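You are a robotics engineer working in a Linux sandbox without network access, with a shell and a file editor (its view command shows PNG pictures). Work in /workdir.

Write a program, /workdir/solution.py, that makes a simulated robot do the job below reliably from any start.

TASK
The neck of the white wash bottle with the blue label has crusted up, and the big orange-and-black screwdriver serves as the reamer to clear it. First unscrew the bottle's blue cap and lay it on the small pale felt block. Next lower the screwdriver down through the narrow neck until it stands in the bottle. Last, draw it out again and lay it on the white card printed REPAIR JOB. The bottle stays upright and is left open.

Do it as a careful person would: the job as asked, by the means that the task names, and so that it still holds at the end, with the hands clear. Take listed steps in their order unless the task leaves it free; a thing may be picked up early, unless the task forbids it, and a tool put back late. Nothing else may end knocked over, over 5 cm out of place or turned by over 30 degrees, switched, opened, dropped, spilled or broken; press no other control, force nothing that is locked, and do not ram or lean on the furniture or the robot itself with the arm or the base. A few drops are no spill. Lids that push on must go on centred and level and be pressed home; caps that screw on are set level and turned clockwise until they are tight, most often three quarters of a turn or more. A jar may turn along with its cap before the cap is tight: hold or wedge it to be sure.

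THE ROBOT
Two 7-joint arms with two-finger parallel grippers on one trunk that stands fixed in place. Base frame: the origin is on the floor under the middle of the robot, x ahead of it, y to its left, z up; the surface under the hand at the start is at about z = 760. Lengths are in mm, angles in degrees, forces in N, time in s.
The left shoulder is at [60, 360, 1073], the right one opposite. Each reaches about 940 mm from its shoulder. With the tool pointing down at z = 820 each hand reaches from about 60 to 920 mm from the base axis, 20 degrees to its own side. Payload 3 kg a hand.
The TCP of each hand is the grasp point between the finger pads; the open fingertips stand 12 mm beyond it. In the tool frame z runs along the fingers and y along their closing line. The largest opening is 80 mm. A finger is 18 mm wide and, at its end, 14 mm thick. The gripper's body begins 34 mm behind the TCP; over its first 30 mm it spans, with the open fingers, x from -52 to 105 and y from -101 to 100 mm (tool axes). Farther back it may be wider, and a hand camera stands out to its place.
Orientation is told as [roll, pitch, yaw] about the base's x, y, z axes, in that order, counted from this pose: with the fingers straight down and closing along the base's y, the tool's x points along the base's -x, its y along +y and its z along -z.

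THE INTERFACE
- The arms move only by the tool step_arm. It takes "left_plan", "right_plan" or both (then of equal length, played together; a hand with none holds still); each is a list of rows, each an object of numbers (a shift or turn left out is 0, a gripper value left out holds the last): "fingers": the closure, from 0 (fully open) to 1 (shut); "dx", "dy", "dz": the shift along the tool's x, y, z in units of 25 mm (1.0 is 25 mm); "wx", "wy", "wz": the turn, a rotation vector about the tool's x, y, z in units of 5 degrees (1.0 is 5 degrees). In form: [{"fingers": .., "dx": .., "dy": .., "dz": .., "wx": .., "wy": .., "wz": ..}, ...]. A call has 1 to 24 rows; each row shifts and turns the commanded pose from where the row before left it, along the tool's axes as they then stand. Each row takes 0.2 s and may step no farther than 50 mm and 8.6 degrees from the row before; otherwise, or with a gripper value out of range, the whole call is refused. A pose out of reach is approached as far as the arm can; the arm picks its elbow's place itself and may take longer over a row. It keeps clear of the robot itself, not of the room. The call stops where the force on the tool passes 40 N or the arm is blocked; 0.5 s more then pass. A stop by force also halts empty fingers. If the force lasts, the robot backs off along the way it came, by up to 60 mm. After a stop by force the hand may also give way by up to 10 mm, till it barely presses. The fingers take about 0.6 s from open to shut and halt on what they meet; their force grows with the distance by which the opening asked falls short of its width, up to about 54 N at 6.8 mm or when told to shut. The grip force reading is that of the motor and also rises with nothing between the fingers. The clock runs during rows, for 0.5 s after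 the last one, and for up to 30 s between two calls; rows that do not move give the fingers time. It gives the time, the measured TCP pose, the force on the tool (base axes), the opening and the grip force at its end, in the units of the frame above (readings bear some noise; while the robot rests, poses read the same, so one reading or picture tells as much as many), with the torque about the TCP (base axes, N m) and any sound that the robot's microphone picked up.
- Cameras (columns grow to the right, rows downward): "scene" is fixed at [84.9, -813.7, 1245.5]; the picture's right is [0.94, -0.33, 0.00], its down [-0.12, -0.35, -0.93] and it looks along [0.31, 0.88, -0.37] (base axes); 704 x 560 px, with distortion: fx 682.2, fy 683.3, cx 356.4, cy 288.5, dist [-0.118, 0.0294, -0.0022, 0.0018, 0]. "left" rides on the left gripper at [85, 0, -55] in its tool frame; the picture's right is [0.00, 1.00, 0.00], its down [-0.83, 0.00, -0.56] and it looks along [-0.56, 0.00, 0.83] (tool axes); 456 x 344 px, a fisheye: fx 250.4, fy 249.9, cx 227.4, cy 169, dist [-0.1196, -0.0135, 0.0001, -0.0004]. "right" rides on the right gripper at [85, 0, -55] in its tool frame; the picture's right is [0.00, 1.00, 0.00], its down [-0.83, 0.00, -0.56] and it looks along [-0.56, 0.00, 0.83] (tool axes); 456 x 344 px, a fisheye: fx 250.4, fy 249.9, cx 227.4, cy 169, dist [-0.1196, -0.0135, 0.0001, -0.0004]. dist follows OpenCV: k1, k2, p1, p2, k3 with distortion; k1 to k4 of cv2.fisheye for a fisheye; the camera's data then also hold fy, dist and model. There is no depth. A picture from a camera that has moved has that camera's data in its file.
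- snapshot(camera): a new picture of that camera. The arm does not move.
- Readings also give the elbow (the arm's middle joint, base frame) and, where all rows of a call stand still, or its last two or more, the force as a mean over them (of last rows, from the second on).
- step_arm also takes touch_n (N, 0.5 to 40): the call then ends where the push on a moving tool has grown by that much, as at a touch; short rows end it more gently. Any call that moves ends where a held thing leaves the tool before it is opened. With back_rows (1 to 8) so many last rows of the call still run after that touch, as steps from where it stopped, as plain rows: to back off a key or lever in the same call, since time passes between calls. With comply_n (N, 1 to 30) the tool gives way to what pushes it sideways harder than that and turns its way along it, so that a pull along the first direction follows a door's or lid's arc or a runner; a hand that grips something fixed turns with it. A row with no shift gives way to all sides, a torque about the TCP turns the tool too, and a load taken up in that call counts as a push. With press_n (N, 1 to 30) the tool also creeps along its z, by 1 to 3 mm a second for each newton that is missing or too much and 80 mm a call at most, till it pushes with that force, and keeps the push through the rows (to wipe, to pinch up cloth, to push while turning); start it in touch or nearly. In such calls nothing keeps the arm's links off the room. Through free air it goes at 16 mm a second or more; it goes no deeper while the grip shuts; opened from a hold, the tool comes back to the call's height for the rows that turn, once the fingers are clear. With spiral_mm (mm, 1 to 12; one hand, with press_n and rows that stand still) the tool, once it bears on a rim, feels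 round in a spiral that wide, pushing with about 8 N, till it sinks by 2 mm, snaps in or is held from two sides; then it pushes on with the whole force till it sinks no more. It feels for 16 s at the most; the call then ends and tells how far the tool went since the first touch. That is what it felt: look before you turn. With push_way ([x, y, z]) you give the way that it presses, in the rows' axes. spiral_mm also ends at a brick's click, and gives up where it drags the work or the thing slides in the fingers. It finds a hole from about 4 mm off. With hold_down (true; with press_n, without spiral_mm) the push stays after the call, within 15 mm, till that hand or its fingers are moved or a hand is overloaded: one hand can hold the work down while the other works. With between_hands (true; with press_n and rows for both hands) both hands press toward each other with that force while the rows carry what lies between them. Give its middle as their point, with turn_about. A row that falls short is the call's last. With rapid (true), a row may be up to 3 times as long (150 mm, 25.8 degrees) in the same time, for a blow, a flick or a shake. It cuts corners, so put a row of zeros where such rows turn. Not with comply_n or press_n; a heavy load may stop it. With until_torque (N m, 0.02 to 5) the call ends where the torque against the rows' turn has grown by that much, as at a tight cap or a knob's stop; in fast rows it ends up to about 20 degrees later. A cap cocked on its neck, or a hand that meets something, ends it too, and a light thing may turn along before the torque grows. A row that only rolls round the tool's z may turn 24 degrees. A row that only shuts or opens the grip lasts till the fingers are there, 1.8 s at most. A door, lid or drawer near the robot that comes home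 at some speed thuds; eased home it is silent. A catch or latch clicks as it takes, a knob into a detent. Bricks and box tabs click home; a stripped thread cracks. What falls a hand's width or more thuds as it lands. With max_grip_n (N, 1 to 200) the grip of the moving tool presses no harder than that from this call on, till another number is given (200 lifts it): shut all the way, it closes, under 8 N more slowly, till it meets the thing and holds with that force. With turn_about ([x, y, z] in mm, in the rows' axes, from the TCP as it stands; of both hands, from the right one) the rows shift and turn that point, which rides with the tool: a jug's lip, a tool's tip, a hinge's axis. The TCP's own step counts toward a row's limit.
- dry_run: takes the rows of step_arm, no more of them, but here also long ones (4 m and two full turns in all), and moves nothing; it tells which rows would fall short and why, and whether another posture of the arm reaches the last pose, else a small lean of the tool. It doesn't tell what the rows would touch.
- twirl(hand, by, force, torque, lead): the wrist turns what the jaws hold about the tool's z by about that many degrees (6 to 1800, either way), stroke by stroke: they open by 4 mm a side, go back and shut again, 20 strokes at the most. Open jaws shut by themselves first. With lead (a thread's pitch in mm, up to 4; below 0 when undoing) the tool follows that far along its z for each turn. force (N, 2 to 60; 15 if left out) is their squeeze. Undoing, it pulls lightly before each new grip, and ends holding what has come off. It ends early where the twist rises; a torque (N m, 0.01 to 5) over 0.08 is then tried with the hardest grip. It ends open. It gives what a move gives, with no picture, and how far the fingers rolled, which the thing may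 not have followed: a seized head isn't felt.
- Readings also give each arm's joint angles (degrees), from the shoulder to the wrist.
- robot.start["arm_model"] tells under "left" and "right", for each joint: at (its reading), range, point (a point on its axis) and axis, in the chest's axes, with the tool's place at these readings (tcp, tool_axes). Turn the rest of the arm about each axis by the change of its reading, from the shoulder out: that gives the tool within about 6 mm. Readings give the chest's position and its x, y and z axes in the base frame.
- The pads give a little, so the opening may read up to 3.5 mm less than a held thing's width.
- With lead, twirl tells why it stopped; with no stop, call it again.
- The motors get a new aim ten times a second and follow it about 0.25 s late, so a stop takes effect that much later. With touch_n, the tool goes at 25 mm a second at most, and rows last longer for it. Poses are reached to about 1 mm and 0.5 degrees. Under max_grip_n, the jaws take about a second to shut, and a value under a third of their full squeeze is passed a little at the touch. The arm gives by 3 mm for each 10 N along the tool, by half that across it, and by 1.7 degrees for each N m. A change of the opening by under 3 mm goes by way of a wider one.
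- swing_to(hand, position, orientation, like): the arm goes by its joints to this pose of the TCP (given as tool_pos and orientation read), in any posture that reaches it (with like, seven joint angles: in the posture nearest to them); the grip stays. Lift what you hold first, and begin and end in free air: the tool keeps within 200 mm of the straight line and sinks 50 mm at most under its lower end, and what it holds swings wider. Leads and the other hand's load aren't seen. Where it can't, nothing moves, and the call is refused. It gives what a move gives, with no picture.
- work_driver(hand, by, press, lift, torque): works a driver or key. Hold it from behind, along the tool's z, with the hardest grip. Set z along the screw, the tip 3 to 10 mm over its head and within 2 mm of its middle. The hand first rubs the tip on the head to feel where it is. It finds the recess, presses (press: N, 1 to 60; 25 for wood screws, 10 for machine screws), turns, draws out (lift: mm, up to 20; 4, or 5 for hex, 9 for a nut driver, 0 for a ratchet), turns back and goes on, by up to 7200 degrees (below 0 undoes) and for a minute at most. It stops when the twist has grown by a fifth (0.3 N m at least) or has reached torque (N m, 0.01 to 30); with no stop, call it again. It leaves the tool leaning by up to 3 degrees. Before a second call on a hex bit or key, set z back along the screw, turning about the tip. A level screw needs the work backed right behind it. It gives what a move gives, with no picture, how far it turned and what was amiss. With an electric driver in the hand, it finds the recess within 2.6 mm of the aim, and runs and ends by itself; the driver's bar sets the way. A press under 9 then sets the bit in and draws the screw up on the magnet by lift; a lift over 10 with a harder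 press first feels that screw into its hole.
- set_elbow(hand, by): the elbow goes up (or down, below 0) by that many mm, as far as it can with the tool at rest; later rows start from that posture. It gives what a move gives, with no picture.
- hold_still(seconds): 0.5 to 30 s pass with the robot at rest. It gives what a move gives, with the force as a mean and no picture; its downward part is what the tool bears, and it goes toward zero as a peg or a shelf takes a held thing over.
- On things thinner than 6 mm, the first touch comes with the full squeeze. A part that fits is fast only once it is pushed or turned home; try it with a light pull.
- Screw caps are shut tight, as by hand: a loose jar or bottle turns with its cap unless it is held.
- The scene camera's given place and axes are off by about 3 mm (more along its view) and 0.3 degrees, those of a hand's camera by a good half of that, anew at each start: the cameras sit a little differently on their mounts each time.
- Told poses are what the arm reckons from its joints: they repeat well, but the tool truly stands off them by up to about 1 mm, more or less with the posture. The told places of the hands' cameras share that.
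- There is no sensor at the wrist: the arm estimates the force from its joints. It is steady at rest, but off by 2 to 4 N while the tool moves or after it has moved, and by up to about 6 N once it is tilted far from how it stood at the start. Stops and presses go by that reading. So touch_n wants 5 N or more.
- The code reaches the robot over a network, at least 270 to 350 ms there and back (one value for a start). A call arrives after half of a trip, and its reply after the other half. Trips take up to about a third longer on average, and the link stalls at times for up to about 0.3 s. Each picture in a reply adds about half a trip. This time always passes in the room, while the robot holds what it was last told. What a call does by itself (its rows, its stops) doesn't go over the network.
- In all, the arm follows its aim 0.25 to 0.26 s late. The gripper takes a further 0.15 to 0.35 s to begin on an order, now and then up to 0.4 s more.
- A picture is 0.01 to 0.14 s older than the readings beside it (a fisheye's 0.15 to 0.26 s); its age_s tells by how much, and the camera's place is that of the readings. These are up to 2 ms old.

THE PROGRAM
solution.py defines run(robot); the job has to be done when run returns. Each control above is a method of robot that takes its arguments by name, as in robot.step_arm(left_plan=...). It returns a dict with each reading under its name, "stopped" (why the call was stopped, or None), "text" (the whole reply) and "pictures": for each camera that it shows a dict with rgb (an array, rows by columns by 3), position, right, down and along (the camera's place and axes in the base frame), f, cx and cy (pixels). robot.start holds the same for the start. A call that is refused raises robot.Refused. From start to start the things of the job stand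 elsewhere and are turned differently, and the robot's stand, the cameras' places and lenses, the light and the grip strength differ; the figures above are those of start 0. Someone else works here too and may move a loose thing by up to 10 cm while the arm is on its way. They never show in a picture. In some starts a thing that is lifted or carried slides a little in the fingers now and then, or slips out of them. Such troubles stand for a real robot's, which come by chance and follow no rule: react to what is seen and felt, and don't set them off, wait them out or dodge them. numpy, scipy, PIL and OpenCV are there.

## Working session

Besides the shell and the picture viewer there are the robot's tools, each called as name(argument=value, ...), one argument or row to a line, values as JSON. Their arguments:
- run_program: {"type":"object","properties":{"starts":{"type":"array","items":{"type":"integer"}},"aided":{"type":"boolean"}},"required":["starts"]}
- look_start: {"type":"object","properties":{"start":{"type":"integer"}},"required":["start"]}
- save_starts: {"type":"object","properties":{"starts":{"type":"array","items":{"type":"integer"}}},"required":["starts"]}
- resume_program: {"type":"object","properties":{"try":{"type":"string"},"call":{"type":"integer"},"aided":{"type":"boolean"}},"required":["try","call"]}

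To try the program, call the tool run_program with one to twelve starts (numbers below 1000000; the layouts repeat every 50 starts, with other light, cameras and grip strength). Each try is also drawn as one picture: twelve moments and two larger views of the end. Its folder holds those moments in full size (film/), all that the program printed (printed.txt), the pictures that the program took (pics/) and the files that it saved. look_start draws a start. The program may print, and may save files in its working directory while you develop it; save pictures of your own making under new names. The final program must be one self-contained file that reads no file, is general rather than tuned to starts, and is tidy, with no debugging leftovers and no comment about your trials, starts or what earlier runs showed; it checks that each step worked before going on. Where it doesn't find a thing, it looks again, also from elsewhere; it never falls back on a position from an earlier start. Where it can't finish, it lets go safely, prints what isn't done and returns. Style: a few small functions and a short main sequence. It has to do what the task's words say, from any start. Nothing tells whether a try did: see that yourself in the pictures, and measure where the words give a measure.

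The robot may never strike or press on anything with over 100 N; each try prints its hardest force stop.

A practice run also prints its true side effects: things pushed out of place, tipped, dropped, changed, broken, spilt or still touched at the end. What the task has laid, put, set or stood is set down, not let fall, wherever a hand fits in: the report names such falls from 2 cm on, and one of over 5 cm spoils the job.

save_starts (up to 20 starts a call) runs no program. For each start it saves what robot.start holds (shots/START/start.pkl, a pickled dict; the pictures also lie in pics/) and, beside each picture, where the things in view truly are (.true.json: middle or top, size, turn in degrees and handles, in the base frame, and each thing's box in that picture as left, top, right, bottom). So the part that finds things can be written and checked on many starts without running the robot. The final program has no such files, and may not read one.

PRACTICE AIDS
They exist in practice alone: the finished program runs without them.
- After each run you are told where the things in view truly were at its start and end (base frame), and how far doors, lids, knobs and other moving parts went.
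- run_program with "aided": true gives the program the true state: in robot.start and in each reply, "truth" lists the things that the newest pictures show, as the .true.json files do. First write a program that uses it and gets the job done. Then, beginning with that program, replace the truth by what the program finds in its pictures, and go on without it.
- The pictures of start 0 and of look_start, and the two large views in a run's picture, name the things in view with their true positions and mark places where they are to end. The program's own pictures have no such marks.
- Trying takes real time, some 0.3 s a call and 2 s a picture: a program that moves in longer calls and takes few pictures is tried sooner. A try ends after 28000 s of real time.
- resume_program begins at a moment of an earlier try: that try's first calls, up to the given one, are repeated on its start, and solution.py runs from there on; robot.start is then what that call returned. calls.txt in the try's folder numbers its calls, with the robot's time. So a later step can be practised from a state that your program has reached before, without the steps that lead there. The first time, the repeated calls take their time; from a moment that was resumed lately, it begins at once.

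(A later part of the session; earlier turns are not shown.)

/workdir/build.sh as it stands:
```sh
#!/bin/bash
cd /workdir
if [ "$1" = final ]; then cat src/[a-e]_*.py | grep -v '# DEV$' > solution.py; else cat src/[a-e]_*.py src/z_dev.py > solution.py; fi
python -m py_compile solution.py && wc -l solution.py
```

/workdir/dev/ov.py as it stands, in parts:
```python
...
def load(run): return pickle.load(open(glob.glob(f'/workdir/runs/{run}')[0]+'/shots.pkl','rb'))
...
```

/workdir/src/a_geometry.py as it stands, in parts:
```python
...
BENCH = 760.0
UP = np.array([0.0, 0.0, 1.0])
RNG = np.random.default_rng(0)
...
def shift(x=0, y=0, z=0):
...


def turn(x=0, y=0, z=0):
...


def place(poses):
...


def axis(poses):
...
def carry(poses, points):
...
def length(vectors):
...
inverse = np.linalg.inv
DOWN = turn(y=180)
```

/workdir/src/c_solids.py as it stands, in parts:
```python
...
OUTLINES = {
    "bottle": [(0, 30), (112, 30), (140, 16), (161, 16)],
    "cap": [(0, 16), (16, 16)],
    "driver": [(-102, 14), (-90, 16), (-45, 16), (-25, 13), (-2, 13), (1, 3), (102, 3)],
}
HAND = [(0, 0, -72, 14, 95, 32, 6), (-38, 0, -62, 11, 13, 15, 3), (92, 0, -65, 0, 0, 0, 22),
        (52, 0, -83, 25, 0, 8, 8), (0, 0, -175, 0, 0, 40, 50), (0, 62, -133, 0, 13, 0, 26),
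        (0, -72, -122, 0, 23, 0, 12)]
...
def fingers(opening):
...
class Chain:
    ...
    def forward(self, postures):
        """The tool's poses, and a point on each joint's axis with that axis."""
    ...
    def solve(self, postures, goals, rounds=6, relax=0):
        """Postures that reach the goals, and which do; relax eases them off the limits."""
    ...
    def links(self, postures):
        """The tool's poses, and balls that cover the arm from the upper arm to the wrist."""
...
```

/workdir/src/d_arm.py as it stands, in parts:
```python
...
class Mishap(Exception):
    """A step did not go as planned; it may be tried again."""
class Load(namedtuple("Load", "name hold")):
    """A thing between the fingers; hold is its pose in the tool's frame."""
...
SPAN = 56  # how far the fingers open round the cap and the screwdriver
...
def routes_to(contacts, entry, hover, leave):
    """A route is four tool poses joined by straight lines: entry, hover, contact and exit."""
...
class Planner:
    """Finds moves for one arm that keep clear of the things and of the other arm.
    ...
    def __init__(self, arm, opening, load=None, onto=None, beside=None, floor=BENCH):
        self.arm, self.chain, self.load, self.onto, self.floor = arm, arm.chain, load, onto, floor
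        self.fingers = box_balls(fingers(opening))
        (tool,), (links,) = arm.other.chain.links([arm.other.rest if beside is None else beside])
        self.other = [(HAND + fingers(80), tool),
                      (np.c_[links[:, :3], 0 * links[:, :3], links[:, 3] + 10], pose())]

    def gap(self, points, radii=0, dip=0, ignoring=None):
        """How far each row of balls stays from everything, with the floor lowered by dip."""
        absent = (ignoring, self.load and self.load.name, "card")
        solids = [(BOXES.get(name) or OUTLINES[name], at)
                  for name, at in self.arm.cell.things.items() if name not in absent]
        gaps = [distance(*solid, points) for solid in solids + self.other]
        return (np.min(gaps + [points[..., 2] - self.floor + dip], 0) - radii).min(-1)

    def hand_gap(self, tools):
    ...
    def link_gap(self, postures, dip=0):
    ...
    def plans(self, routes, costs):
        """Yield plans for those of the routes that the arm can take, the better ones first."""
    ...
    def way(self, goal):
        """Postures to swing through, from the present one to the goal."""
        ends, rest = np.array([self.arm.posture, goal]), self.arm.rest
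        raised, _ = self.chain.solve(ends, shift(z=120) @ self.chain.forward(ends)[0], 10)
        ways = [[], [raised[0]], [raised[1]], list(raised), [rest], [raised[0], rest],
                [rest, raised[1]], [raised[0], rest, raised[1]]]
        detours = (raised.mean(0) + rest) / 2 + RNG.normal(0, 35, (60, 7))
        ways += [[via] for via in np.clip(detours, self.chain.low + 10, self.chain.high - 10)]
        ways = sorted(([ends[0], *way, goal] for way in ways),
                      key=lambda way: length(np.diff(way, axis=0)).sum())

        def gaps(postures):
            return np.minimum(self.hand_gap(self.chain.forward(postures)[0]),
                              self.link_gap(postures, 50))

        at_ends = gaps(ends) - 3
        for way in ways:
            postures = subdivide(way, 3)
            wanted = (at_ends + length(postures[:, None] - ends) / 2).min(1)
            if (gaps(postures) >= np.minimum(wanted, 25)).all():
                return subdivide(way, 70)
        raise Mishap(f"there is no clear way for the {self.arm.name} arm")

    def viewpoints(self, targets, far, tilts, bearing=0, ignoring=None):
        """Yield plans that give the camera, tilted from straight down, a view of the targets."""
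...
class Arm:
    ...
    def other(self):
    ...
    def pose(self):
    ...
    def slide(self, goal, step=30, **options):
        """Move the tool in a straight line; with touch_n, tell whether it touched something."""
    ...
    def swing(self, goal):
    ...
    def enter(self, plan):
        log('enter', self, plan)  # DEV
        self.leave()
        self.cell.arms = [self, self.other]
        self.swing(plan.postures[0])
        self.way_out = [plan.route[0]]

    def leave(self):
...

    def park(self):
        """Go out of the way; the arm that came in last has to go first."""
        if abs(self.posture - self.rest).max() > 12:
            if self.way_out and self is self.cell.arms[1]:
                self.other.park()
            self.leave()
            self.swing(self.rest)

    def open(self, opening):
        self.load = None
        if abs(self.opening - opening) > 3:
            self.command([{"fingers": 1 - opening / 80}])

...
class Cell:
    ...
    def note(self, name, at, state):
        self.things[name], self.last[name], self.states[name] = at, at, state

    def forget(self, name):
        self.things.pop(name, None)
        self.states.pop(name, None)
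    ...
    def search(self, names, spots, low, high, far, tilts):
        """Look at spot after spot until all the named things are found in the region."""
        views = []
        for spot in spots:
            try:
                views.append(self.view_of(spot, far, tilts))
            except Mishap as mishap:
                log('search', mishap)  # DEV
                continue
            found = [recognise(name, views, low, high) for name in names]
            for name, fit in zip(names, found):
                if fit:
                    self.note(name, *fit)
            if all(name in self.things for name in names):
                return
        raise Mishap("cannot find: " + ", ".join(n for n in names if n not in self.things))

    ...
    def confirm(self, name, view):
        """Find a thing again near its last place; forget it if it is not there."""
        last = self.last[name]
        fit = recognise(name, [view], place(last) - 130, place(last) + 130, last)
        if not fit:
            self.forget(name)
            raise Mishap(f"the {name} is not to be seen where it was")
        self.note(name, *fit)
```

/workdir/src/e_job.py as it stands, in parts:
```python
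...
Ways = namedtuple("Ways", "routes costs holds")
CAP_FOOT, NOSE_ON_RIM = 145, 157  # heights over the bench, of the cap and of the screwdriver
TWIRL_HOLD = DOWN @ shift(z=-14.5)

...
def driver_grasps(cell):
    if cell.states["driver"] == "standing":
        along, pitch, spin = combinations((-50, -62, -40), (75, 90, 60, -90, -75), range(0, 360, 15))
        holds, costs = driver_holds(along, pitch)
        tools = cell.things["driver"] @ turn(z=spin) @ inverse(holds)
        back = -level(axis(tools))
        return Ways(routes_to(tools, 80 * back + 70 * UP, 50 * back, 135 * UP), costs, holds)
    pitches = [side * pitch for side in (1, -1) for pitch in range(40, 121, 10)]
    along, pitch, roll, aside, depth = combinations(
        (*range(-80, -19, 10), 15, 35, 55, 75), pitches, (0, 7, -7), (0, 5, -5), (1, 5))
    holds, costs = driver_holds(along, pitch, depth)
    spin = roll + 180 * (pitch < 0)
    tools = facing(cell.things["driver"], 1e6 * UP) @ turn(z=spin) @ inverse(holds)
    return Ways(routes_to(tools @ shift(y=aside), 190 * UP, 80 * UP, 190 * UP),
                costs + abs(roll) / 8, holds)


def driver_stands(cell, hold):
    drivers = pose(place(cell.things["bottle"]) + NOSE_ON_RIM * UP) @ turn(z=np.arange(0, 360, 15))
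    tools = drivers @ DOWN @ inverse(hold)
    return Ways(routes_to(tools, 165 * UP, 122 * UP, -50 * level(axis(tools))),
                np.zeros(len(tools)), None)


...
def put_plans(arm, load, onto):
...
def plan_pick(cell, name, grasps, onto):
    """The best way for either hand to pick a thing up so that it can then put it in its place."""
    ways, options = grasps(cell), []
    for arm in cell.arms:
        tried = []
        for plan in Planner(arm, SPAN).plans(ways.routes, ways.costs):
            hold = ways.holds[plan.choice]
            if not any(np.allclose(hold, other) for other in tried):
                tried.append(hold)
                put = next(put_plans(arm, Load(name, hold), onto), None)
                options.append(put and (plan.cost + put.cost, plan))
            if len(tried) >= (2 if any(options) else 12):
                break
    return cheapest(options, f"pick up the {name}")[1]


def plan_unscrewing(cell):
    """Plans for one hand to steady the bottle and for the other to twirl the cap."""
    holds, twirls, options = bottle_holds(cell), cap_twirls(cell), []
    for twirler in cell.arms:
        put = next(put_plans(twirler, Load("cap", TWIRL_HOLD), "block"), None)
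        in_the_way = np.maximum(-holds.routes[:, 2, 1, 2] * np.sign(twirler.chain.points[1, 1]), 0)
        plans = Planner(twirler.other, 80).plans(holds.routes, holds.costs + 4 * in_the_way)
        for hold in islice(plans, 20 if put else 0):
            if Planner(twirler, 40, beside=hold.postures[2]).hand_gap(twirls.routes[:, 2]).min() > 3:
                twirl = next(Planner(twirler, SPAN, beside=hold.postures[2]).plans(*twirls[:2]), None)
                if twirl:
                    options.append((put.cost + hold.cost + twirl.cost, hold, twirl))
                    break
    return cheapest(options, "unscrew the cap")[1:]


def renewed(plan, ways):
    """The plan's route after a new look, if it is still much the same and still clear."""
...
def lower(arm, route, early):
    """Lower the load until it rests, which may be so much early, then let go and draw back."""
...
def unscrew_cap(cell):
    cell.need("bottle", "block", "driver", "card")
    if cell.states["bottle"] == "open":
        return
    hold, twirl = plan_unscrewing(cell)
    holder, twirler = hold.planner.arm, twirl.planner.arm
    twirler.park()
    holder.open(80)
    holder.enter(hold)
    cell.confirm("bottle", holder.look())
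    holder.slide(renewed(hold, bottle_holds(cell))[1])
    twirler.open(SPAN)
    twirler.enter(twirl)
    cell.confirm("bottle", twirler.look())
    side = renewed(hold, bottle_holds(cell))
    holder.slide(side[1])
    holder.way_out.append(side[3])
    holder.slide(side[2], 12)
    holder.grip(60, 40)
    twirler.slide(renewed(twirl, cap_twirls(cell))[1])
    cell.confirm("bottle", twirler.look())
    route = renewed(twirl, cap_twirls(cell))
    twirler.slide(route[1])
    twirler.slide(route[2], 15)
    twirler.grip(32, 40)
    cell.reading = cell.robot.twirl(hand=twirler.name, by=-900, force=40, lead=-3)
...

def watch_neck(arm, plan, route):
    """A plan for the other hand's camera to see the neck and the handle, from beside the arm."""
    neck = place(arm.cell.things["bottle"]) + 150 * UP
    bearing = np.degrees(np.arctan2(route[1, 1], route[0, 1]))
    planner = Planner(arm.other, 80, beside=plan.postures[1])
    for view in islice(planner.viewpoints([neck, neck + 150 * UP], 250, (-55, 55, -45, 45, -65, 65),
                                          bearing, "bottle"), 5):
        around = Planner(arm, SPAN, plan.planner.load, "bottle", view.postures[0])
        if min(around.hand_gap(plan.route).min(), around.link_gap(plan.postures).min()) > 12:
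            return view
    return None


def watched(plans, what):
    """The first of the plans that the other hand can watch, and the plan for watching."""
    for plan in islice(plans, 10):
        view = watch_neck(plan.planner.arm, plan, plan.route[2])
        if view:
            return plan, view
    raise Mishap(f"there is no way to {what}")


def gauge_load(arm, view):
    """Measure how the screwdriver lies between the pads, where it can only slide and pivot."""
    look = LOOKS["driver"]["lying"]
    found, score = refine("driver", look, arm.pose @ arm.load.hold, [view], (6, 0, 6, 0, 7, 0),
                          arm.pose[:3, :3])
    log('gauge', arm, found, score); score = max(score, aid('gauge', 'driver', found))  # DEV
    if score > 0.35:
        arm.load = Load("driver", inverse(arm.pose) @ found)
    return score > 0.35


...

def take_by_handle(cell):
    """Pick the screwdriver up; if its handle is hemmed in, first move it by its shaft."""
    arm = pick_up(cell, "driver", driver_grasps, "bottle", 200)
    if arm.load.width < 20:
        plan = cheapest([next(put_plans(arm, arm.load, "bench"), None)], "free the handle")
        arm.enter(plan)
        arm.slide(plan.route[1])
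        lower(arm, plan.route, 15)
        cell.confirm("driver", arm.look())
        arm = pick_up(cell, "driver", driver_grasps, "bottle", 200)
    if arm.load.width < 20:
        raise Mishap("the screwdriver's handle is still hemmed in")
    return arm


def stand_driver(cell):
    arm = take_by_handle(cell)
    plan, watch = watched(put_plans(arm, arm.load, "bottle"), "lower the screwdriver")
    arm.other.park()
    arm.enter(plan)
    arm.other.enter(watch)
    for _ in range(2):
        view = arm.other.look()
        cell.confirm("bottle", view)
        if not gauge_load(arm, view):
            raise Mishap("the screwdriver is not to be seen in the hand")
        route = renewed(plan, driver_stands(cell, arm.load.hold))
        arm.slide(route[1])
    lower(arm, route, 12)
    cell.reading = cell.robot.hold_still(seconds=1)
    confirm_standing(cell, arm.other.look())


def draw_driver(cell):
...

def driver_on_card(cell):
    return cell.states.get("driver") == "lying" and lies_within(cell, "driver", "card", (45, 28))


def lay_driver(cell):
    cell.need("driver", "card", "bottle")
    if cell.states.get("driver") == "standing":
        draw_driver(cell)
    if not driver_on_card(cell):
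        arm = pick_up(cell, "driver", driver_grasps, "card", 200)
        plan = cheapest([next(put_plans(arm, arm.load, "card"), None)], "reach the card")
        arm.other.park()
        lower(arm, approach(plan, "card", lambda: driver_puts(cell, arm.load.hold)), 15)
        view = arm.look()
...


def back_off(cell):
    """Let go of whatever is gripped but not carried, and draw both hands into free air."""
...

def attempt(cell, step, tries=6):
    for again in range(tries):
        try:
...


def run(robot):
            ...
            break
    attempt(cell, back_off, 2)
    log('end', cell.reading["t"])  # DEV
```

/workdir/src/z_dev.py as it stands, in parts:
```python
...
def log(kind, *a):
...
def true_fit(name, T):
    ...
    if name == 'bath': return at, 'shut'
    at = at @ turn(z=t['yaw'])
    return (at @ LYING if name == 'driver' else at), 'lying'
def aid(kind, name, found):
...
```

View /workdir/dev/o.png

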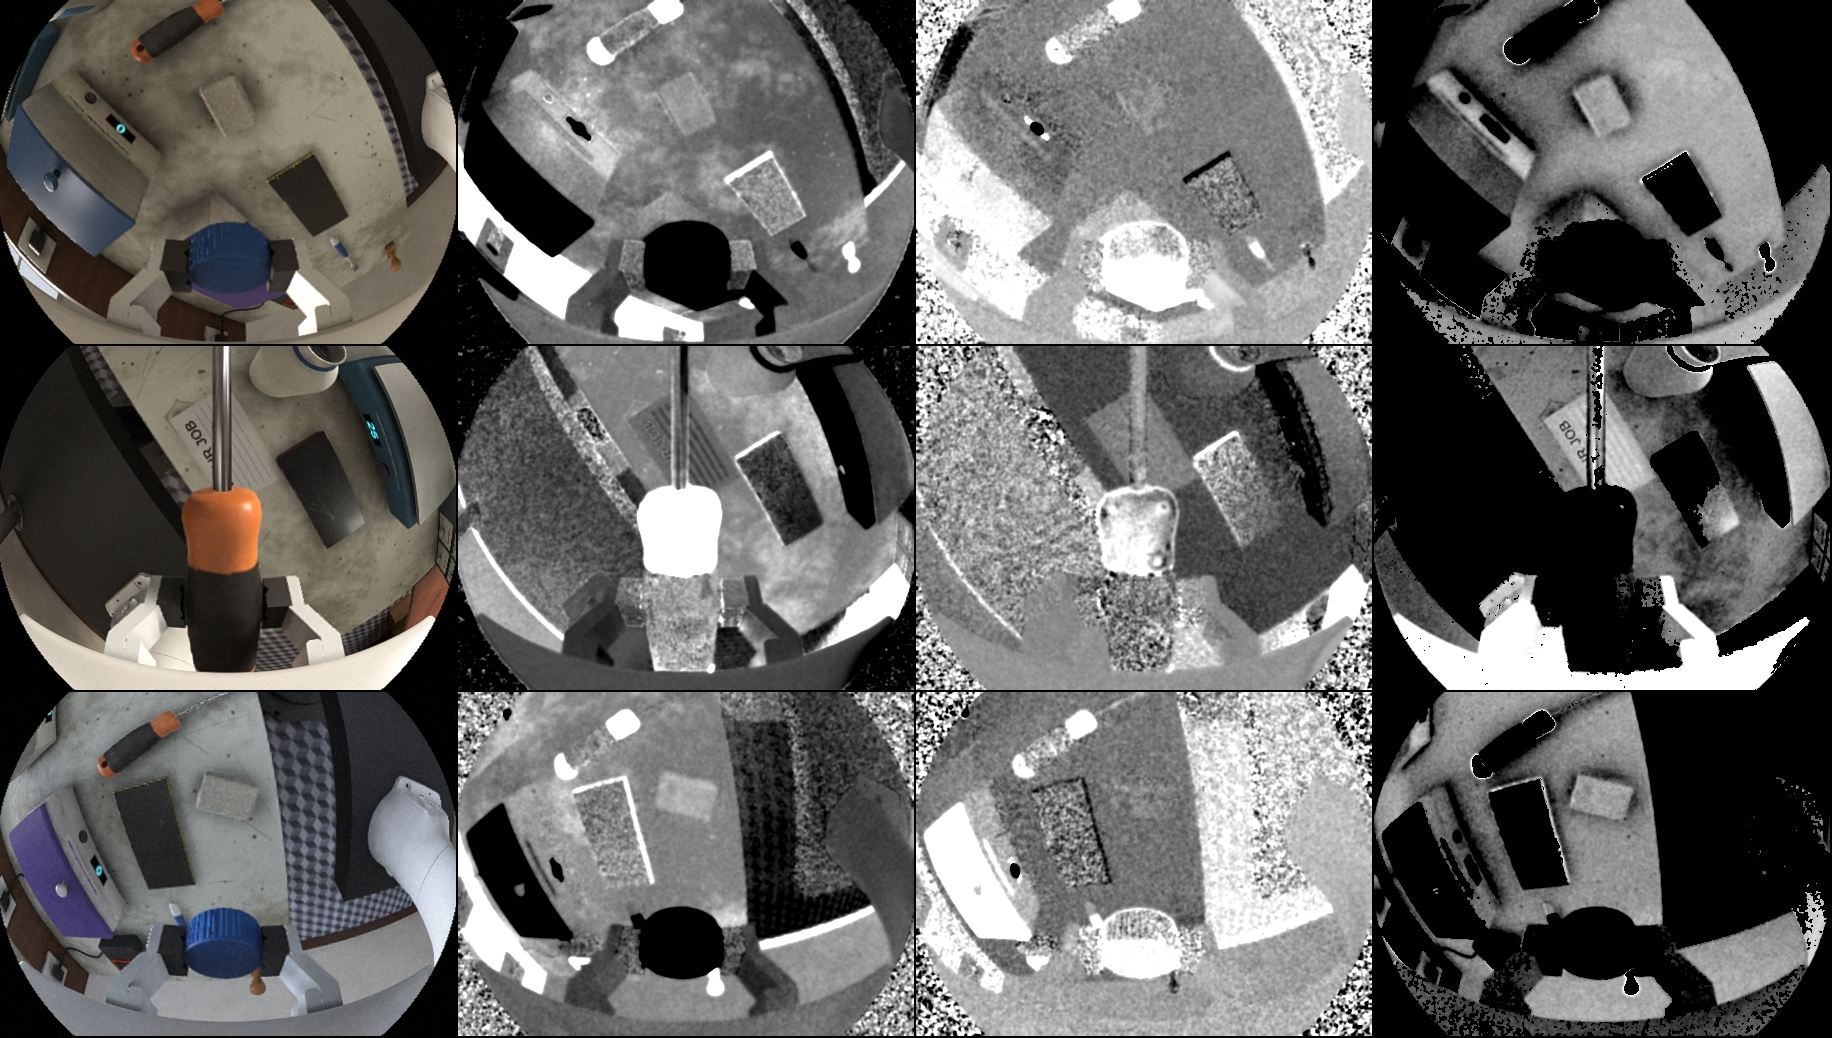

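```bash
cd /workdir && cat > src/b_vision.py <<'E'


# ---------------------------------------------------------------- what things look like

BLUE, BLUISH, ORANGE, DARK, EDGE, PURPLE, FELT, PAPER, PRINT = range(9)

# A look is a set of marks. A mark is an inner and an outer point, a feature that must drop from
# one to the other, and from where that shows: outside it only (1), inside only (-1), anywhere (0).
Look = namedtuple("Look", "marks rest yaws spread least")


def marks(feature, inner, outer, side=0):
    inner, outer = np.broadcast_arrays(np.array(inner, float), np.array(outer, float))
    return np.c_[inner, outer, np.tile((feature, side), (len(inner), 1))]


def edge(feature, points, outward, gaps=(1.5, 4), side=0):
    steps = [gap * np.array(outward) for gap in gaps]
    return np.vstack([marks(feature, points - step, points + step, side) for step in steps])


def line(feature, points, across):
    return np.vstack([marks(feature, points, np.add(points, side * np.array(across)))
                      for side in (-1, 1)])


def rectangle(feature, x, y, z, gaps, middle=(0, 0), side=0):
    sides = [(np.c_[[s * x] * 6, np.linspace(-y, y, 8)[1:-1]], (s, 0, 0)) for s in (-1, 1)]
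    sides += [(np.c_[np.linspace(-x, x, 8)[1:-1], [s * y] * 6], (0, s, 0)) for s in (-1, 1)]
    return np.vstack([edge(feature, np.c_[p + middle, [z] * 6], n, gaps, side) for p, n in sides])


def arc(start, end, count):
    angles = np.radians(np.linspace(start, end, count))
    return np.c_[np.cos(angles), np.sin(angles), 0 * angles]


def cap_marks(top, foot):
    far, near = arc(90, 270, 11), arc(-80, 80, 9)
    return np.vstack([edge(BLUE, 16 * far + top * UP, far), edge(BLUE, 16 * near + foot * UP, near)])


def neck_marks():
    near, rim = arc(-90, 90, 11), arc(-100, 100, 7)
    collar = 15 * near + 141.5 * UP
    return np.vstack([marks(BLUISH, collar, collar + 3 * near - 5 * UP),
                      marks(BLUISH, collar, collar - 4 * near + 5 * UP),
                      marks(DARK, 8 * rim + 158 * UP, 12.5 * rim + 157 * UP)])


def flanks(*stations):
    return np.vstack([edge(feature, np.array([(0, s * radius, z)]), (0, s, 0))
                      for feature, z, radius in stations for s in (-1, 1)])


ENDS = np.vstack([flanks((ORANGE, -94, 14.5), (ORANGE, -89, 15.5), (ORANGE, -20, 12.7),
                         (ORANGE, -13, 12.7), (ORANGE, -6, 12.3)),
                  edge(ORANGE, 12.7 * arc(-45, 45, 4) - 25 * UP, -UP),
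                  edge(ORANGE, 16 * arc(-50, 50, 4) - 85 * UP, UP)])
GRIP = flanks((DARK, -75, 16), (DARK, -55, 16), (DARK, -35, 14.5))
SHAFT = np.vstack([marks(EDGE, [(0, 2.5 * s, z)], [(0, 7 * s, z)])
                   for z in range(10, 100, 8) for s in (-1, 1)])
LIDS = np.vstack([rectangle(BLUE, 52, 88, 126, (3, 8)),
                  rectangle(PURPLE, 62, 103, 81, (3, 8), (-3, 270))])
BLOCK = np.vstack([rectangle(FELT, 30, 20, 25, (2, 4), side=-1),
                   rectangle(FELT, 30, 20, 0, (2, 4), side=1)])
CARD = np.vstack([rectangle(PAPER, 63.5, 38, 2, (2, 5)),
                  line(PRINT, [(x, 24, 2) for x in range(-45, 46, 6)], (0, 10, 0))])
LYING, STANDING = shift(z=13) @ turn(y=93), shift(z=157) @ DOWN
SLIDES, TURNS, LEANS = (4, 4, 0, 0, 0, 0), (4, 4, 0, 0, 0, 4), (4, 4, 0, 7, 7, 0)
LOOKS = {
    "bath": {"shut": Look(LIDS, pose(), [0], SLIDES, 0.55)},
    "bottle": {"shut": Look(cap_marks(161, 140), pose(), [0], SLIDES, 0.5),
               "open": Look(neck_marks(), pose(), range(0, 360, 45), SLIDES, 0.5)},
    "cap": {"on bench": Look(cap_marks(16, 0), pose(), [0], SLIDES, 0.55),
            "on block": Look(cap_marks(16, 0), shift(z=25), [0], SLIDES, 0.55)},
    "block": {"lying": Look(BLOCK, pose(), range(0, 180, 10), TURNS, 0.5)},
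    "card": {"lying": Look(CARD, pose(), range(0, 360, 5), TURNS, 0.6)},
    "driver": {"lying": Look(np.vstack([ENDS, GRIP, SHAFT]), LYING, range(0, 360, 6), TURNS, 0.6),
               "standing": Look(ENDS, STANDING, range(0, 360, 45), LEANS, 0.5)},
}


# ---------------------------------------------------------------- finding things in pictures

class View:
    """A hand camera's picture as colour features, each measured against the bench's colour."""

    def __init__(self, picture):
        self.picture, self.eye = picture, np.array(picture["position"], float)
        self.axes = np.array([picture[name] for name in ("right", "down", "along")]).T
        logs = np.log(cv2.GaussianBlur(picture["rgb"].astype(np.float32), (0, 0), 0.8) + 6)
        palm, middle = logs[-10:, 200:256].reshape(-1, 3), logs[60:230, 90:370].reshape(-1, 3)
        greys = np.vstack([palm, middle[np.ptp(middle - np.median(palm, 0), axis=1) < 0.25]])
        logs -= np.median(greys[greys[:, 1] >= np.median(greys[:, 1])], 0)
        red, green, blue = cv2.split(logs)
        warm, pink = red - blue, (red + blue) / 2 - green
        pale = (abs(warm) < 0.25) & (abs(pink) < 0.08) & (green > -0.9)
        self.features = np.vstack([
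            np.clip(np.minimum(-warm / 0.6, (blue - green) / 0.35), 0, 1),
            np.clip(-warm / 0.3, -0.3, 3),
            np.clip((warm - 0.15) / 0.55, 0, 1),
            -logs.max(2) / 0.4,
            np.minimum(np.hypot(*np.gradient(green)) / 0.08, 1.5),
            np.clip((pink - 0.05) / 0.2, 0, 1),
            np.where(pale & (pink - 0.3 * warm < 0.035), (warm + 0.25 * green) / 0.05, np.nan),
            np.where(pale & (pink < 0.04), (pink - 0.5 * warm + 0.1 * green) / 0.04, np.nan),
            np.where(pale, -green / 0.25, np.nan)]).astype(np.float32)

    def pixels(self, points):
        picture = self.picture
        local = ((points - self.eye) @ self.axes).astype(np.float32)
        off_axis = np.hypot(local[..., 0], local[..., 1]) + 1e-6
        angle = np.arctan2(off_axis, local[..., 2])
        scale = angle * np.polyval([*picture["dist"][::-1], 1], angle ** 2) / off_axis
        u = local[..., 0] * scale * picture["f"] + picture["cx"] - 0.5
        v = local[..., 1] * scale * picture["fy"] + picture["cy"] - 0.5
        inside = (angle < 1.0) & (v > 0) & (v < 0.88 * len(picture["rgb"]))
        return np.where(inside, u, -9), v

    def read(self, points, feature):
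        """The features at a 2-D array of points; NaN where the picture has nothing to tell."""
        u, v = self.pixels(points)
        v = v + feature * len(self.picture["rgb"])
        return cv2.remap(self.features, np.float32(u), np.float32(v), cv2.INTER_LINEAR,
                         borderValue=np.nan)


def facing(poses, eye):
    """Round things' poses, spun about their axes till their x points toward the eye."""
    local = np.einsum("...ij,...i->...j", poses[..., :3, :3], eye - place(poses))
    return poses @ turn(z=np.degrees(np.arctan2(local[..., 1], local[..., 0])))


def contrast(inner, outer):
    return np.nan_to_num(np.clip(inner - outer, -0.5, 1))


def agreement(name, look, poses, views):
    """How well each pose explains the two views that show the thing best, from 0 to 1."""
    scores = []
    for view in views:
        seen = facing(poses, view.eye) if name in OUTLINES else poses
        inner, outer = carry(seen, look.marks[:, :3]), carry(seen, look.marks[:, 3:6])
        shows = look.marks[:, 7] * np.sum((outer - inner) * (view.eye - inner), -1) >= 0
        drops = contrast(view.read(inner, look.marks[:, 6]), view.read(outer, look.marks[:, 6]))
        scores.append(np.average(drops, 1, shows))
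    return np.sort(scores, 0)[-2:].mean(0)


def refine(name, look, guess, views, frame=None):
    """Best pose near the guess and its score; the look's shifts and turns are those of frame."""
    frame = pose(place(guess)) if frame is None else frame

    def moved(steps):
        return frame @ pose(steps[:, :3]) @ turn(*steps[:, 3:].T) @ inverse(frame) @ guess

    mean, spread = np.zeros(6), np.diag(np.square(look.spread))
    for count in (1000, 400) + (200,) * 5:
        steps = RNG.multivariate_normal(mean, spread, count)
        best = steps[np.argsort(-agreement(name, look, moved(steps), views))[:25]]
        mean, spread = best.mean(0), 2 * np.cov(best.T)
    found = moved(mean[None])
    return found[0], agreement(name, look, found, views)[0]


def sweep(name, look, view, low, high, cell=3):
    """Likely poses of a thing at rest, from sliding its marks over top views of a region."""
    rest = shift(z=BENCH) @ look.rest
    rest = facing(rest, 1e6 * UP) if name in OUTLINES else rest
    ends = carry(rest, look.marks[:, :6].reshape(-1, 3))
    pad = int(length(ends[:, :2]).max() / cell) + 2
    xs, ys = (np.arange(low[k] - pad * cell, high[k] + pad * cell, cell) for k in (0, 1))
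    layers = list(zip(4 * np.rint(ends[:, 2] / 4), np.repeat(look.marks[:, 6], 2)))
    maps = {(z, feature): view.read(np.stack(np.broadcast_arrays(xs[:, None], ys, z), -1), feature)
            for z, feature in set(layers)}
    rows, columns = len(xs) - 2 * pad, len(ys) - 2 * pad
    scores = np.zeros((len(look.yaws), rows, columns), np.float32)
    for score, yaw in zip(scores, look.yaws):
        cells = np.rint(carry(turn(z=yaw), ends)[:, :2] / cell).astype(int) + pad
        windows = [maps[layer][i:i + rows, j:j + columns] for layer, (i, j) in zip(layers, cells)]
        score += sum(map(contrast, windows[::2], windows[1::2]))
    best = scores.max(0)
    peaks = np.argwhere(best == cv2.dilate(best, np.ones((9, 9))))
    peaks = peaks[np.argsort(-best[tuple(peaks.T)])[:3]]
    return [shift(xs[i + pad], ys[j + pad]) @ turn(z=look.yaws[scores[:, i, j].argmax()]) @ rest
            for i, j in peaks]


def recognise(name, views, low, high, last=None):
    """The pose and state in which the views show a thing at rest in a region, or None.

    A thing is more readily believed to be at its last place than elsewhere.
    """
    fits = []
    for state, look in LOOKS[name].items():
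        for guess in [g for view in views[-2:] for g in sweep(name, look, view, low, high)]:
            found, score = refine(name, look, guess, views)
            stayed = last is not None and length(place(found) - place(last)) < 10
            fits.append((score - look.least + 0.15 * stayed, found, state))
    margin, found, state = max(fits, key=lambda fit: fit[0])
    log('recognise', name, state, margin, found, len(views))  # DEV
    if name == "block" and last is not None and found[0, :2] @ last[0, :2] < 0:
        found = found @ turn(z=180)
    return (found, state) if margin > 0 else None
E
python - <<'E'
def sub(fn,a,b):
    s=open(fn).read(); assert s.count(a)==1,(fn,a,s.count(a)); open(fn,'w').write(s.replace(a,b))
def cut(fn,a,b,new):
    s=open(fn).read(); i=s.index(a); j=s.index(b,i); open(fn,'w').write(s[:i]+new+s[j:])
d='src/d_arm.py'; e='src/e_job.py'
cut(d,'        (tool,), (links,) = arm.other','    def gap(','''        tools, links = arm.other.chain.links(np.atleast_2d(arm.other.rest if beside is None else beside))
        self.other = [(HAND + fingers(80), tool) for tool in tools]
        self.other += [([(*ball[:3], 0, 0, 0, ball[3] + 10) for ball in np.vstack(links)], pose())]

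''')
cut(d,'        ends, rest = np.array([self.arm.posture','        def gaps(postures)','''        ends, rest = np.array([self.arm.posture, goal]), self.arm.rest
        tools, outward = self.chain.forward(ends)[0], np.sign(self.chain.points[1, 1])
        steps = (shift(z=120), shift(y=200 * outward), shift(y=100 * outward, z=100))
        aside = np.array([self.chain.solve(ends, step @ tools, 10)[0] for step in steps])
        ways = [[via for via in vias if via is not None] for vias in
                product([None, *aside[:, 0]], [None, rest], [None, *aside[:, 1]])]
        detours = (aside[0].mean(0) + rest) / 2 + RNG.normal(0, 35, (60, 7))
        ways += [[via] for via in np.clip(detours, self.chain.low + 10, self.chain.high - 10)]
        ways = sorted(([ends[0], *way, goal] for way in ways),
                      key=lambda way: length(np.diff(way, axis=0)).sum())

''')
cut(d,'    def park(self)','    def open(self','''    def park(self):
        self.leave()
        if abs(self.posture - self.rest).max() > 12:
            self.swing(self.rest)

''')
sub(d,'''        self.cell.arms = [self, self.other]
''','')
sub(d,'''        self.note(name, *fit)
''' if False else '''            raise Mishap(f"the {name} is not to be seen where it was")
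        self.note(name, *fit)''','''            raise Mishap(f"the {name} is not to be seen where it was")
        self.note(name, *fit)''')
sub(d,'''        self.things[name], self.last[name], self.states[name] = at, at, state
''','''        self.things[name], self.last[name], self.states[name] = at, at, state
        if state == "standing":
            self.note("bottle", shift(*place(at)[:2], BENCH), "open")
''')
sub(e,'''CAP_FOOT, NOSE_ON_RIM = 145, 157  # heights over the bench, of the cap and of the screwdriver
''','''CAP_FOOT = 145  # height over the bench of the cap on the bottle
''')
sub(e,'''(75, 90, 60, -90, -75), range(0, 360, 15))''','''(-60, -75, -90), range(0, 360, 15))''')
sub(e,'''        return Ways(routes_to(tools, 80 * back + 70 * UP, 50 * back, 135 * UP), costs, holds)''',
'''        out = -135 * axis(cell.things["driver"])
        return Ways(routes_to(tools, 110 * back + 70 * UP, 60 * back, out), costs, holds)''')
cut(e,'    drivers = pose(place(cell.things["bottle"]) + NOSE','    return Ways(routes_to(tools, 165','''    drivers = pose(place(cell.things["bottle"])) @ turn(z=np.arange(0, 360, 15)) @ STANDING
    tools = drivers @ inverse(hold)
''')
sub(e,'''                twirl = next(Planner(twirler, SPAN, beside=hold.postures[2]).plans(*twirls[:2]), None)''',
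'''                twirl = next(Planner(twirler, SPAN, beside=hold.postures[::2]).plans(*twirls[:2]), None)''')
sub(e,'''    cell.confirm("bottle", twirler.look())
    if cell.states["bottle"] != "open":
        raise Mishap("the cap is still on the bottle")
    back_off(cell)
''','''    holder.open(80)
    holder.leave()
    cell.confirm("bottle", twirler.look())
    if cell.states["bottle"] != "open":
        raise Mishap("the cap is still on the bottle")
''')
cut(e,'def watched(plans','def take_by_handle','''def gauge_load(arm, *views):
    """Measure how the screwdriver has slid and turned between the pads."""
    look = LOOKS["driver"]["lying"]._replace(spread=(6, 1, 4, 2, 7, 3))
    found, score = refine("driver", look, arm.pose @ arm.load.hold, views, arm.pose)
    log('gauge', arm, found, score); score = max(score, aid('gauge', 'driver', found))  # DEV
    if score < 0.35:
        raise Mishap("the screwdriver is not to be seen in the hand")
    arm.load = Load("driver", inverse(arm.pose) @ found)


''')
cut(e,'def watch_neck(arm','def gauge_load','''def plan_reaming(arm):
    """Plans to stand the screwdriver in the bottle, and for the other hand's camera to watch."""
    neck = place(arm.cell.things["bottle"]) + 150 * UP
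    for plan in islice(put_plans(arm, arm.load, "bottle"), 10):
        bearing = np.degrees(np.arctan2(plan.route[2, 1, 1], plan.route[2, 0, 1]))
        views = Planner(arm.other, 80, beside=plan.postures[1]).viewpoints(
            [neck, neck + 150 * UP], 250, (-55, 55, -45, 45, -65, 65), bearing, "bottle")
        for view in islice(views, 5):
            around = Planner(arm, SPAN, arm.load, "bottle", view.postures[0])
            if min(around.hand_gap(plan.route).min(), around.link_gap(plan.postures).min()) > 12:
                return plan, view
    raise Mishap("there is no way to lower the screwdriver into the bottle")


''')
cut(e,'    plan, watch = watched(put_plans','def driver_on_card','''    plan, watch = plan_reaming(arm)
    arm.other.park()
    arm.enter(plan)
    arm.other.enter(watch)
    arm.slide(plan.route[1])
    for _ in range(2):
        view = arm.other.look()
        cell.confirm("bottle", view)
        gauge_load(arm, view, arm.look())
        route = renewed(plan, driver_stands(cell, arm.load.hold))
        arm.slide(route[1])
    lower(arm, route, 12)
    cell.reading = cell.robot.hold_still(seconds=1)
    cell.confirm("driver", arm.other.look())
    if cell.states["driver"] != "standing":
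        raise Mishap("the screwdriver does not stand in the bottle")


''')
sub(e,'''    if cell.states.get("driver") == "standing":
        draw_driver(cell)
''','')
sub(e,'''    for arm in cell.arms:
        if not arm.load:
            arm.open(80 if arm.opening > 57 else SPAN)
        arm.park()
''','''    for arm in sorted(cell.arms, key=lambda arm: -place(arm.pose)[2]):
        if not arm.load:
            arm.open(80 if arm.opening > 57 else SPAN)
        arm.leave()
''')
sub(e,'''    attempt(cell, back_off, 2)
''','''    attempt(cell, park, 2)
''')
sub(e,'''def attempt(cell''','''def park(cell):
    for arm in sorted(cell.arms, key=lambda arm: -place(arm.pose)[2]):
        arm.park()


def attempt(cell''')
z='src/z_dev.py'
sub(z,'''    at = at @ turn(z=t['yaw'])
''','''    if name == 'driver' and t['centre'][2] > 880:
        h, b = np.array(t['handles'][0]), np.array([*T['bottle']['centre'][:2], 917]); d = (b - h) / length(b - h)
        return pose(b) @ turn(*np.degrees(np.cross(-UP, d))) @ DOWN, 'standing'
    at = at @ turn(z=t['yaw'])
''')
E
sed -i 's/c.forget(.driver.); p,w=watched(put_plans(arm,Load(.driver.,hold),.bottle.),.ins.)/c.forget("driver"); arm.load=Load("driver",hold); p,w=plan_reaming(arm); arm.load=None/; s/pose(place(c.things\[.bottle.\])+NOSE_ON_RIM\*UP)@DOWN/pose(place(c.things["bottle"]))@turn(x=0)@STANDING@turn(*RNG.uniform(-8,8,2))/; /p,w=watched(\[p\]/d' dev/plt.py
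./build.sh; (python dev/plt.py $(seq 0 17) > dev/p1.txt 2>&1 & python dev/plt.py $(seq 18 34) > dev/p2.txt 2>&1; wait); cat dev/p1.txt dev/p2.txt | cut -c1-230
```

```text
1178 solution.py
0 hold L c4.7 g9 az-0 tw R c3.3 g13 put R c1.6 g18 lean0 | pick R c4.9 g9(t-50 p90) r0 ins R c2.1 g13 w L c6.6 g20 | draw L c4.2 g12(t-50 p-90) card L c4.6 g12 7
1 hold R c4.7 g9 az100 tw L c1.2 g13 put L c1.7 g19 lean0 | pick L c8.3 g7(t-81 p60) r0 ins L c1.7 g64 w R c6.3 g93 | draw R c2.9 g12(t-50 p-75) card R c1.8 g14 8
2 hold R c4.8 g9 az-0 tw L c2.8 g13 put L c8.8 g40 lean7 | pick L c9.0 g7(t-81 p40) r0 ins L c1.6 g80 w R c6.5 g94 | draw R c2.9 g12(t-50 p-75) card R c2.8 g15 9
3 hold L c8.5 g4 az-100 tw R c1.5 g13 put R c2.2 g38 lean0 | pick L c5.6 g7(t-50 p70) r0 ins L c1.8 g48 w R c6.6 g83 | draw L c3.3 g12(t-50 p-75) card L c1.8 g15 9
4 hold L c4.3 g9 az-90 tw R c1.3 g13 put R c1.5 g15 lean0 | pick L c9.1 g6(t-20 p90) r0 ins L c2.1 g14 w R c6.3 g47 | draw R c3.6 g12(t-50 p-90) card R c3.6 g14 7
5 hold L c5.0 g8 az-100 tw R c1.4 g13 put R c1.8 g38 lean0 | pick L c4.2 g11(t-60 p80) r-0 ins L c1.9 g42 w R c6.1 g66 | draw R c2.8 g12(t-50 p-75) card R c4.4 g15 8
6 hold R c5.0 g9 az-0 tw L c1.7 g13 put L c1.2 g38 lean0 | pick L c4.8 g7(t-50 p70) r0 ins L c2.0 g48 w R c6.5 g12 | draw R c3.1 g12(t-50 p-75) card R c1.7 g15 6
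7 hold R c4.6 g9 az90 tw L c1.3 g13 put L c1.5 g21 lean0 | pick L c7.3 g6(t-70 p80) r0 ins L c2.0 g43 w R c6.1 g73 | draw R c3.6 g12(t-50 p-90) card R c4.0 g14 7
8 hold L c4.9 g9 az-0 tw R c3.2 g13 put R c2.3 g38 lean0 | pick R c3.1 g12(t-50 p70) r-0 ins R c1.9 g39 w L c6.5 g83 | draw R c3.4 g12(t-50 p-75) card R c4.3 g12 6
9 hold R c4.9 g9 az10 tw L c1.3 g13 put L c3.8 g38 lean0 | pick L c5.0 g7(t-50 p70) r0 ins L c1.8 g48 w R c6.7 g83 | draw R c3.1 g12(t-50 p-75) card R c1.9 g15 8
10 hold L c4.8 g9 az-0 tw R c3.3 g13 put R c2.0 g38 lean0 | pick L c3.1 g12(t-50 p90) r0 ins L c2.3 g16 w R c6.5 g20 | draw L c3.6 g12(t-50 p-75) card L c4.1 g10 8
11 hold L c4.8 g9 az-0 tw R c3.2 g13 put R c2.1 g38 lean0 | pick L c5.0 g7(t-50 p80) r0 ins L c2.1 g21 w R c6.4 g79 | draw L c3.5 g12(t-50 p-75) card L c4.6 g15 7
12 hold R c4.9 g9 az-0 tw L c1.6 g13 put L c3.3 g38 lean0 | pick L c4.8 g7(t-50 p80) r0 ins L c2.0 g28 w R c6.4 g79 | draw R c2.8 g12(t-50 p-75) card R c4.8 g15 7
13 hold L c4.8 g9 az-0 tw R c3.3 g13 put R c1.8 g26 lean0 | pick R c4.5 g12(t-30 p80) r0 ins R c2.1 g19 w L c7.3 g55 | draw L c4.1 g12(t-50 p-90) card L c3.4 g16 6
14 hold R c4.5 g9 az100 tw L c1.3 g13 put L c1.9 g35 lean0 | pick L c4.7 g7(t-50 p70) r0 ins L c1.9 g48 w R c6.4 g83 | draw R c3.6 g12(t-50 p-90) card R c3.6 g14 6
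15 hold R c4.6 g9 az90 tw L c1.2 g13 put L c3.6 g38 lean0 | pick L c4.8 g7(t-50 p80) r0 ins L c2.0 g37 w R c6.5 g79 | draw R c3.7 g12(t-50 p-90) card R c3.3 g14 6
16 hold L c5.8 g7 az-100 tw R c1.4 g13 put R c2.2 g19 lean0 | pick L c13.3 g7(t14 p80) r0 !!there is no way to lower the screwdriver into the bottle  6
17 hold R c5.4 g9 az-10 tw L c2.9 g13 put L c2.2 g10 lean0 | pick L c5.7 g8(t-30 p80) r0 ins L c2.1 g26 w R c6.9 g34 | draw L c3.5 g12(t-50 p-75) card L c3.0 g15 7
18 hold L c6.4 g9 az20 tw R c3.5 g13 put R c2.8 g18 lean0 | pick R c8.4 g7(t-40 p90) r-7 ins R c2.4 g18 w L c6.3 g74 | draw L c2.5 g12(t-50 p-75) card L c2.7 g15 7
19 hold L c4.9 g9 az-0 tw R c3.5 g13 put R c1.7 g38 lean0 | pick R c5.5 g7(t-50 p80) r-0 ins R c2.0 g26 w L c6.4 g79 | draw L c2.7 g12(t-50 p-75) card L c2.0 g15 7
20 hold R c12.7 g8 az20 tw L c1.5 g13 put L c1.8 g28 lean0 | pick R c4.1 g10(t-50 p80) r-0 ins R c2.0 g24 w L c6.4 g79 | draw L c2.7 g12(t-50 p-75) card L c4.0 g11 8
21 hold R c4.9 g9 az-0 tw L c1.8 g13 put L c1.4 g34 lean0 | pick L c5.7 g7(t-60 p80) r0 ins L c2.0 g20 w R c6.1 g66 | draw R c2.8 g12(t-50 p-75) card R c6.7 g8 7
22 hold R c5.6 g9 az-10 tw L c1.4 g13 put L c1.5 g38 lean0 | pick L c5.0 g7(t-50 p70) r0 ins L c2.1 g48 w R c6.6 g12 | draw R c3.6 g12(t-50 p-90) card R c5.8 g10 7
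23 hold R c4.9 g9 az-0 tw L c1.7 g13 put L c3.6 g38 lean0 | pick R c3.5 g12(t-50 p80) r-0 ins R c2.0 g37 w L c6.4 g79 | draw L c2.8 g12(t-50 p-75) card L c5.9 g15 8
24 hold L c4.8 g9 az-0 tw R c3.4 g13 put R c2.4 g25 lean0 | pick R c2.7 g12(t-50 p80) r-0 ins R c2.0 g24 w L c6.5 g16 | draw L c2.9 g12(t-50 p-75) card L c6.4 g15 8
25 hold L c4.7 g9 az-100 tw R c1.3 g13 put R c1.8 g38 lean0 | pick L c4.4 g10(t-50 p-80) r0 ins L c1.5 g37 w R c6.5 g16 | draw R c2.9 g12(t-50 p-75) card R c2.2 g15 7
26 hold L c4.8 g9 az-0 tw R c3.0 g13 put R c1.6 g38 lean0 | pick L c13.3 g9(t74 p80) r0 ins L c2.4 g12 w R c6.0 g162 | draw L c3.2 g12(t-50 p-75) card L c1.5 g15 7
27 hold L c4.8 g9 az-0 tw R c3.1 g13 put R c1.6 g19 lean0 | pick L c2.5 g12(t-50 p80) r0 ins L c2.3 g34 w R c6.5 g16 | draw L c4.9 g12(t-50 p-90) card L c4.5 g13 6
28 hold L c5.6 g9 az-0 tw R c3.5 g13 put R c5.9 g18 lean7 | pick R c12.2 g6(t-84 p40) r-0 ins R c1.7 g80 w L c6.1 g95 | draw L c2.7 g12(t-50 p-75) card L c6.8 g15 9
29 hold R c4.8 g9 az100 tw L c1.4 g13 put L c1.6 g19 lean0 | pick L c4.9 g7(t-50 p80) r0 ins L c2.0 g37 w R c6.6 g16 | draw L c3.4 g12(t-50 p-75) card L c2.1 g15 8
30 hold L c5.4 g8 az-110 tw R c1.4 g13 put R c2.0 g28 lean0 | pick L c6.7 g8(t-30 p90) r0 ins L c2.1 g14 w R c6.5 g70 | draw R c3.7 g12(t-50 p-90) card R c3.6 g13 7
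31 hold L c5.1 g8 az-110 tw R c1.4 g13 put R c1.9 g34 lean0 | pick R c11.6 g7(t-20 p-90) r-7 ins R c1.9 g23 w L c5.9 g47 | draw L c3.5 g12(t-50 p-90) card L c1.9 g14 6
32 hold L c4.2 g9 az-110 tw R c1.4 g13 put R c6.5 g41 lean14 | pick L c10.3 g6(t-20 p-90) r0 ins L c1.6 g19 w R c6.2 g47 | draw L c2.2 g12(t-50 p-75) card L c2.9 g12 6
33 hold R c4.3 g9 az100 tw L c1.3 g13 put L c1.6 g38 lean0 | pick L c4.8 g7(t-50 p80) r0 ins L c2.0 g37 w R c6.3 g79 | draw L c3.5 g12(t-50 p-75) card L c4.7 g15 7
34 hold R c4.5 g9 az100 tw L c1.3 g13 put L c3.3 g38 lean0 | pick L c2.4 g12(t-50 p80) r0 ins L c2.0 g37 w R c6.4 g79 | draw R c3.6 g12(t-50 p-90) card R c3.6 g14 7
```

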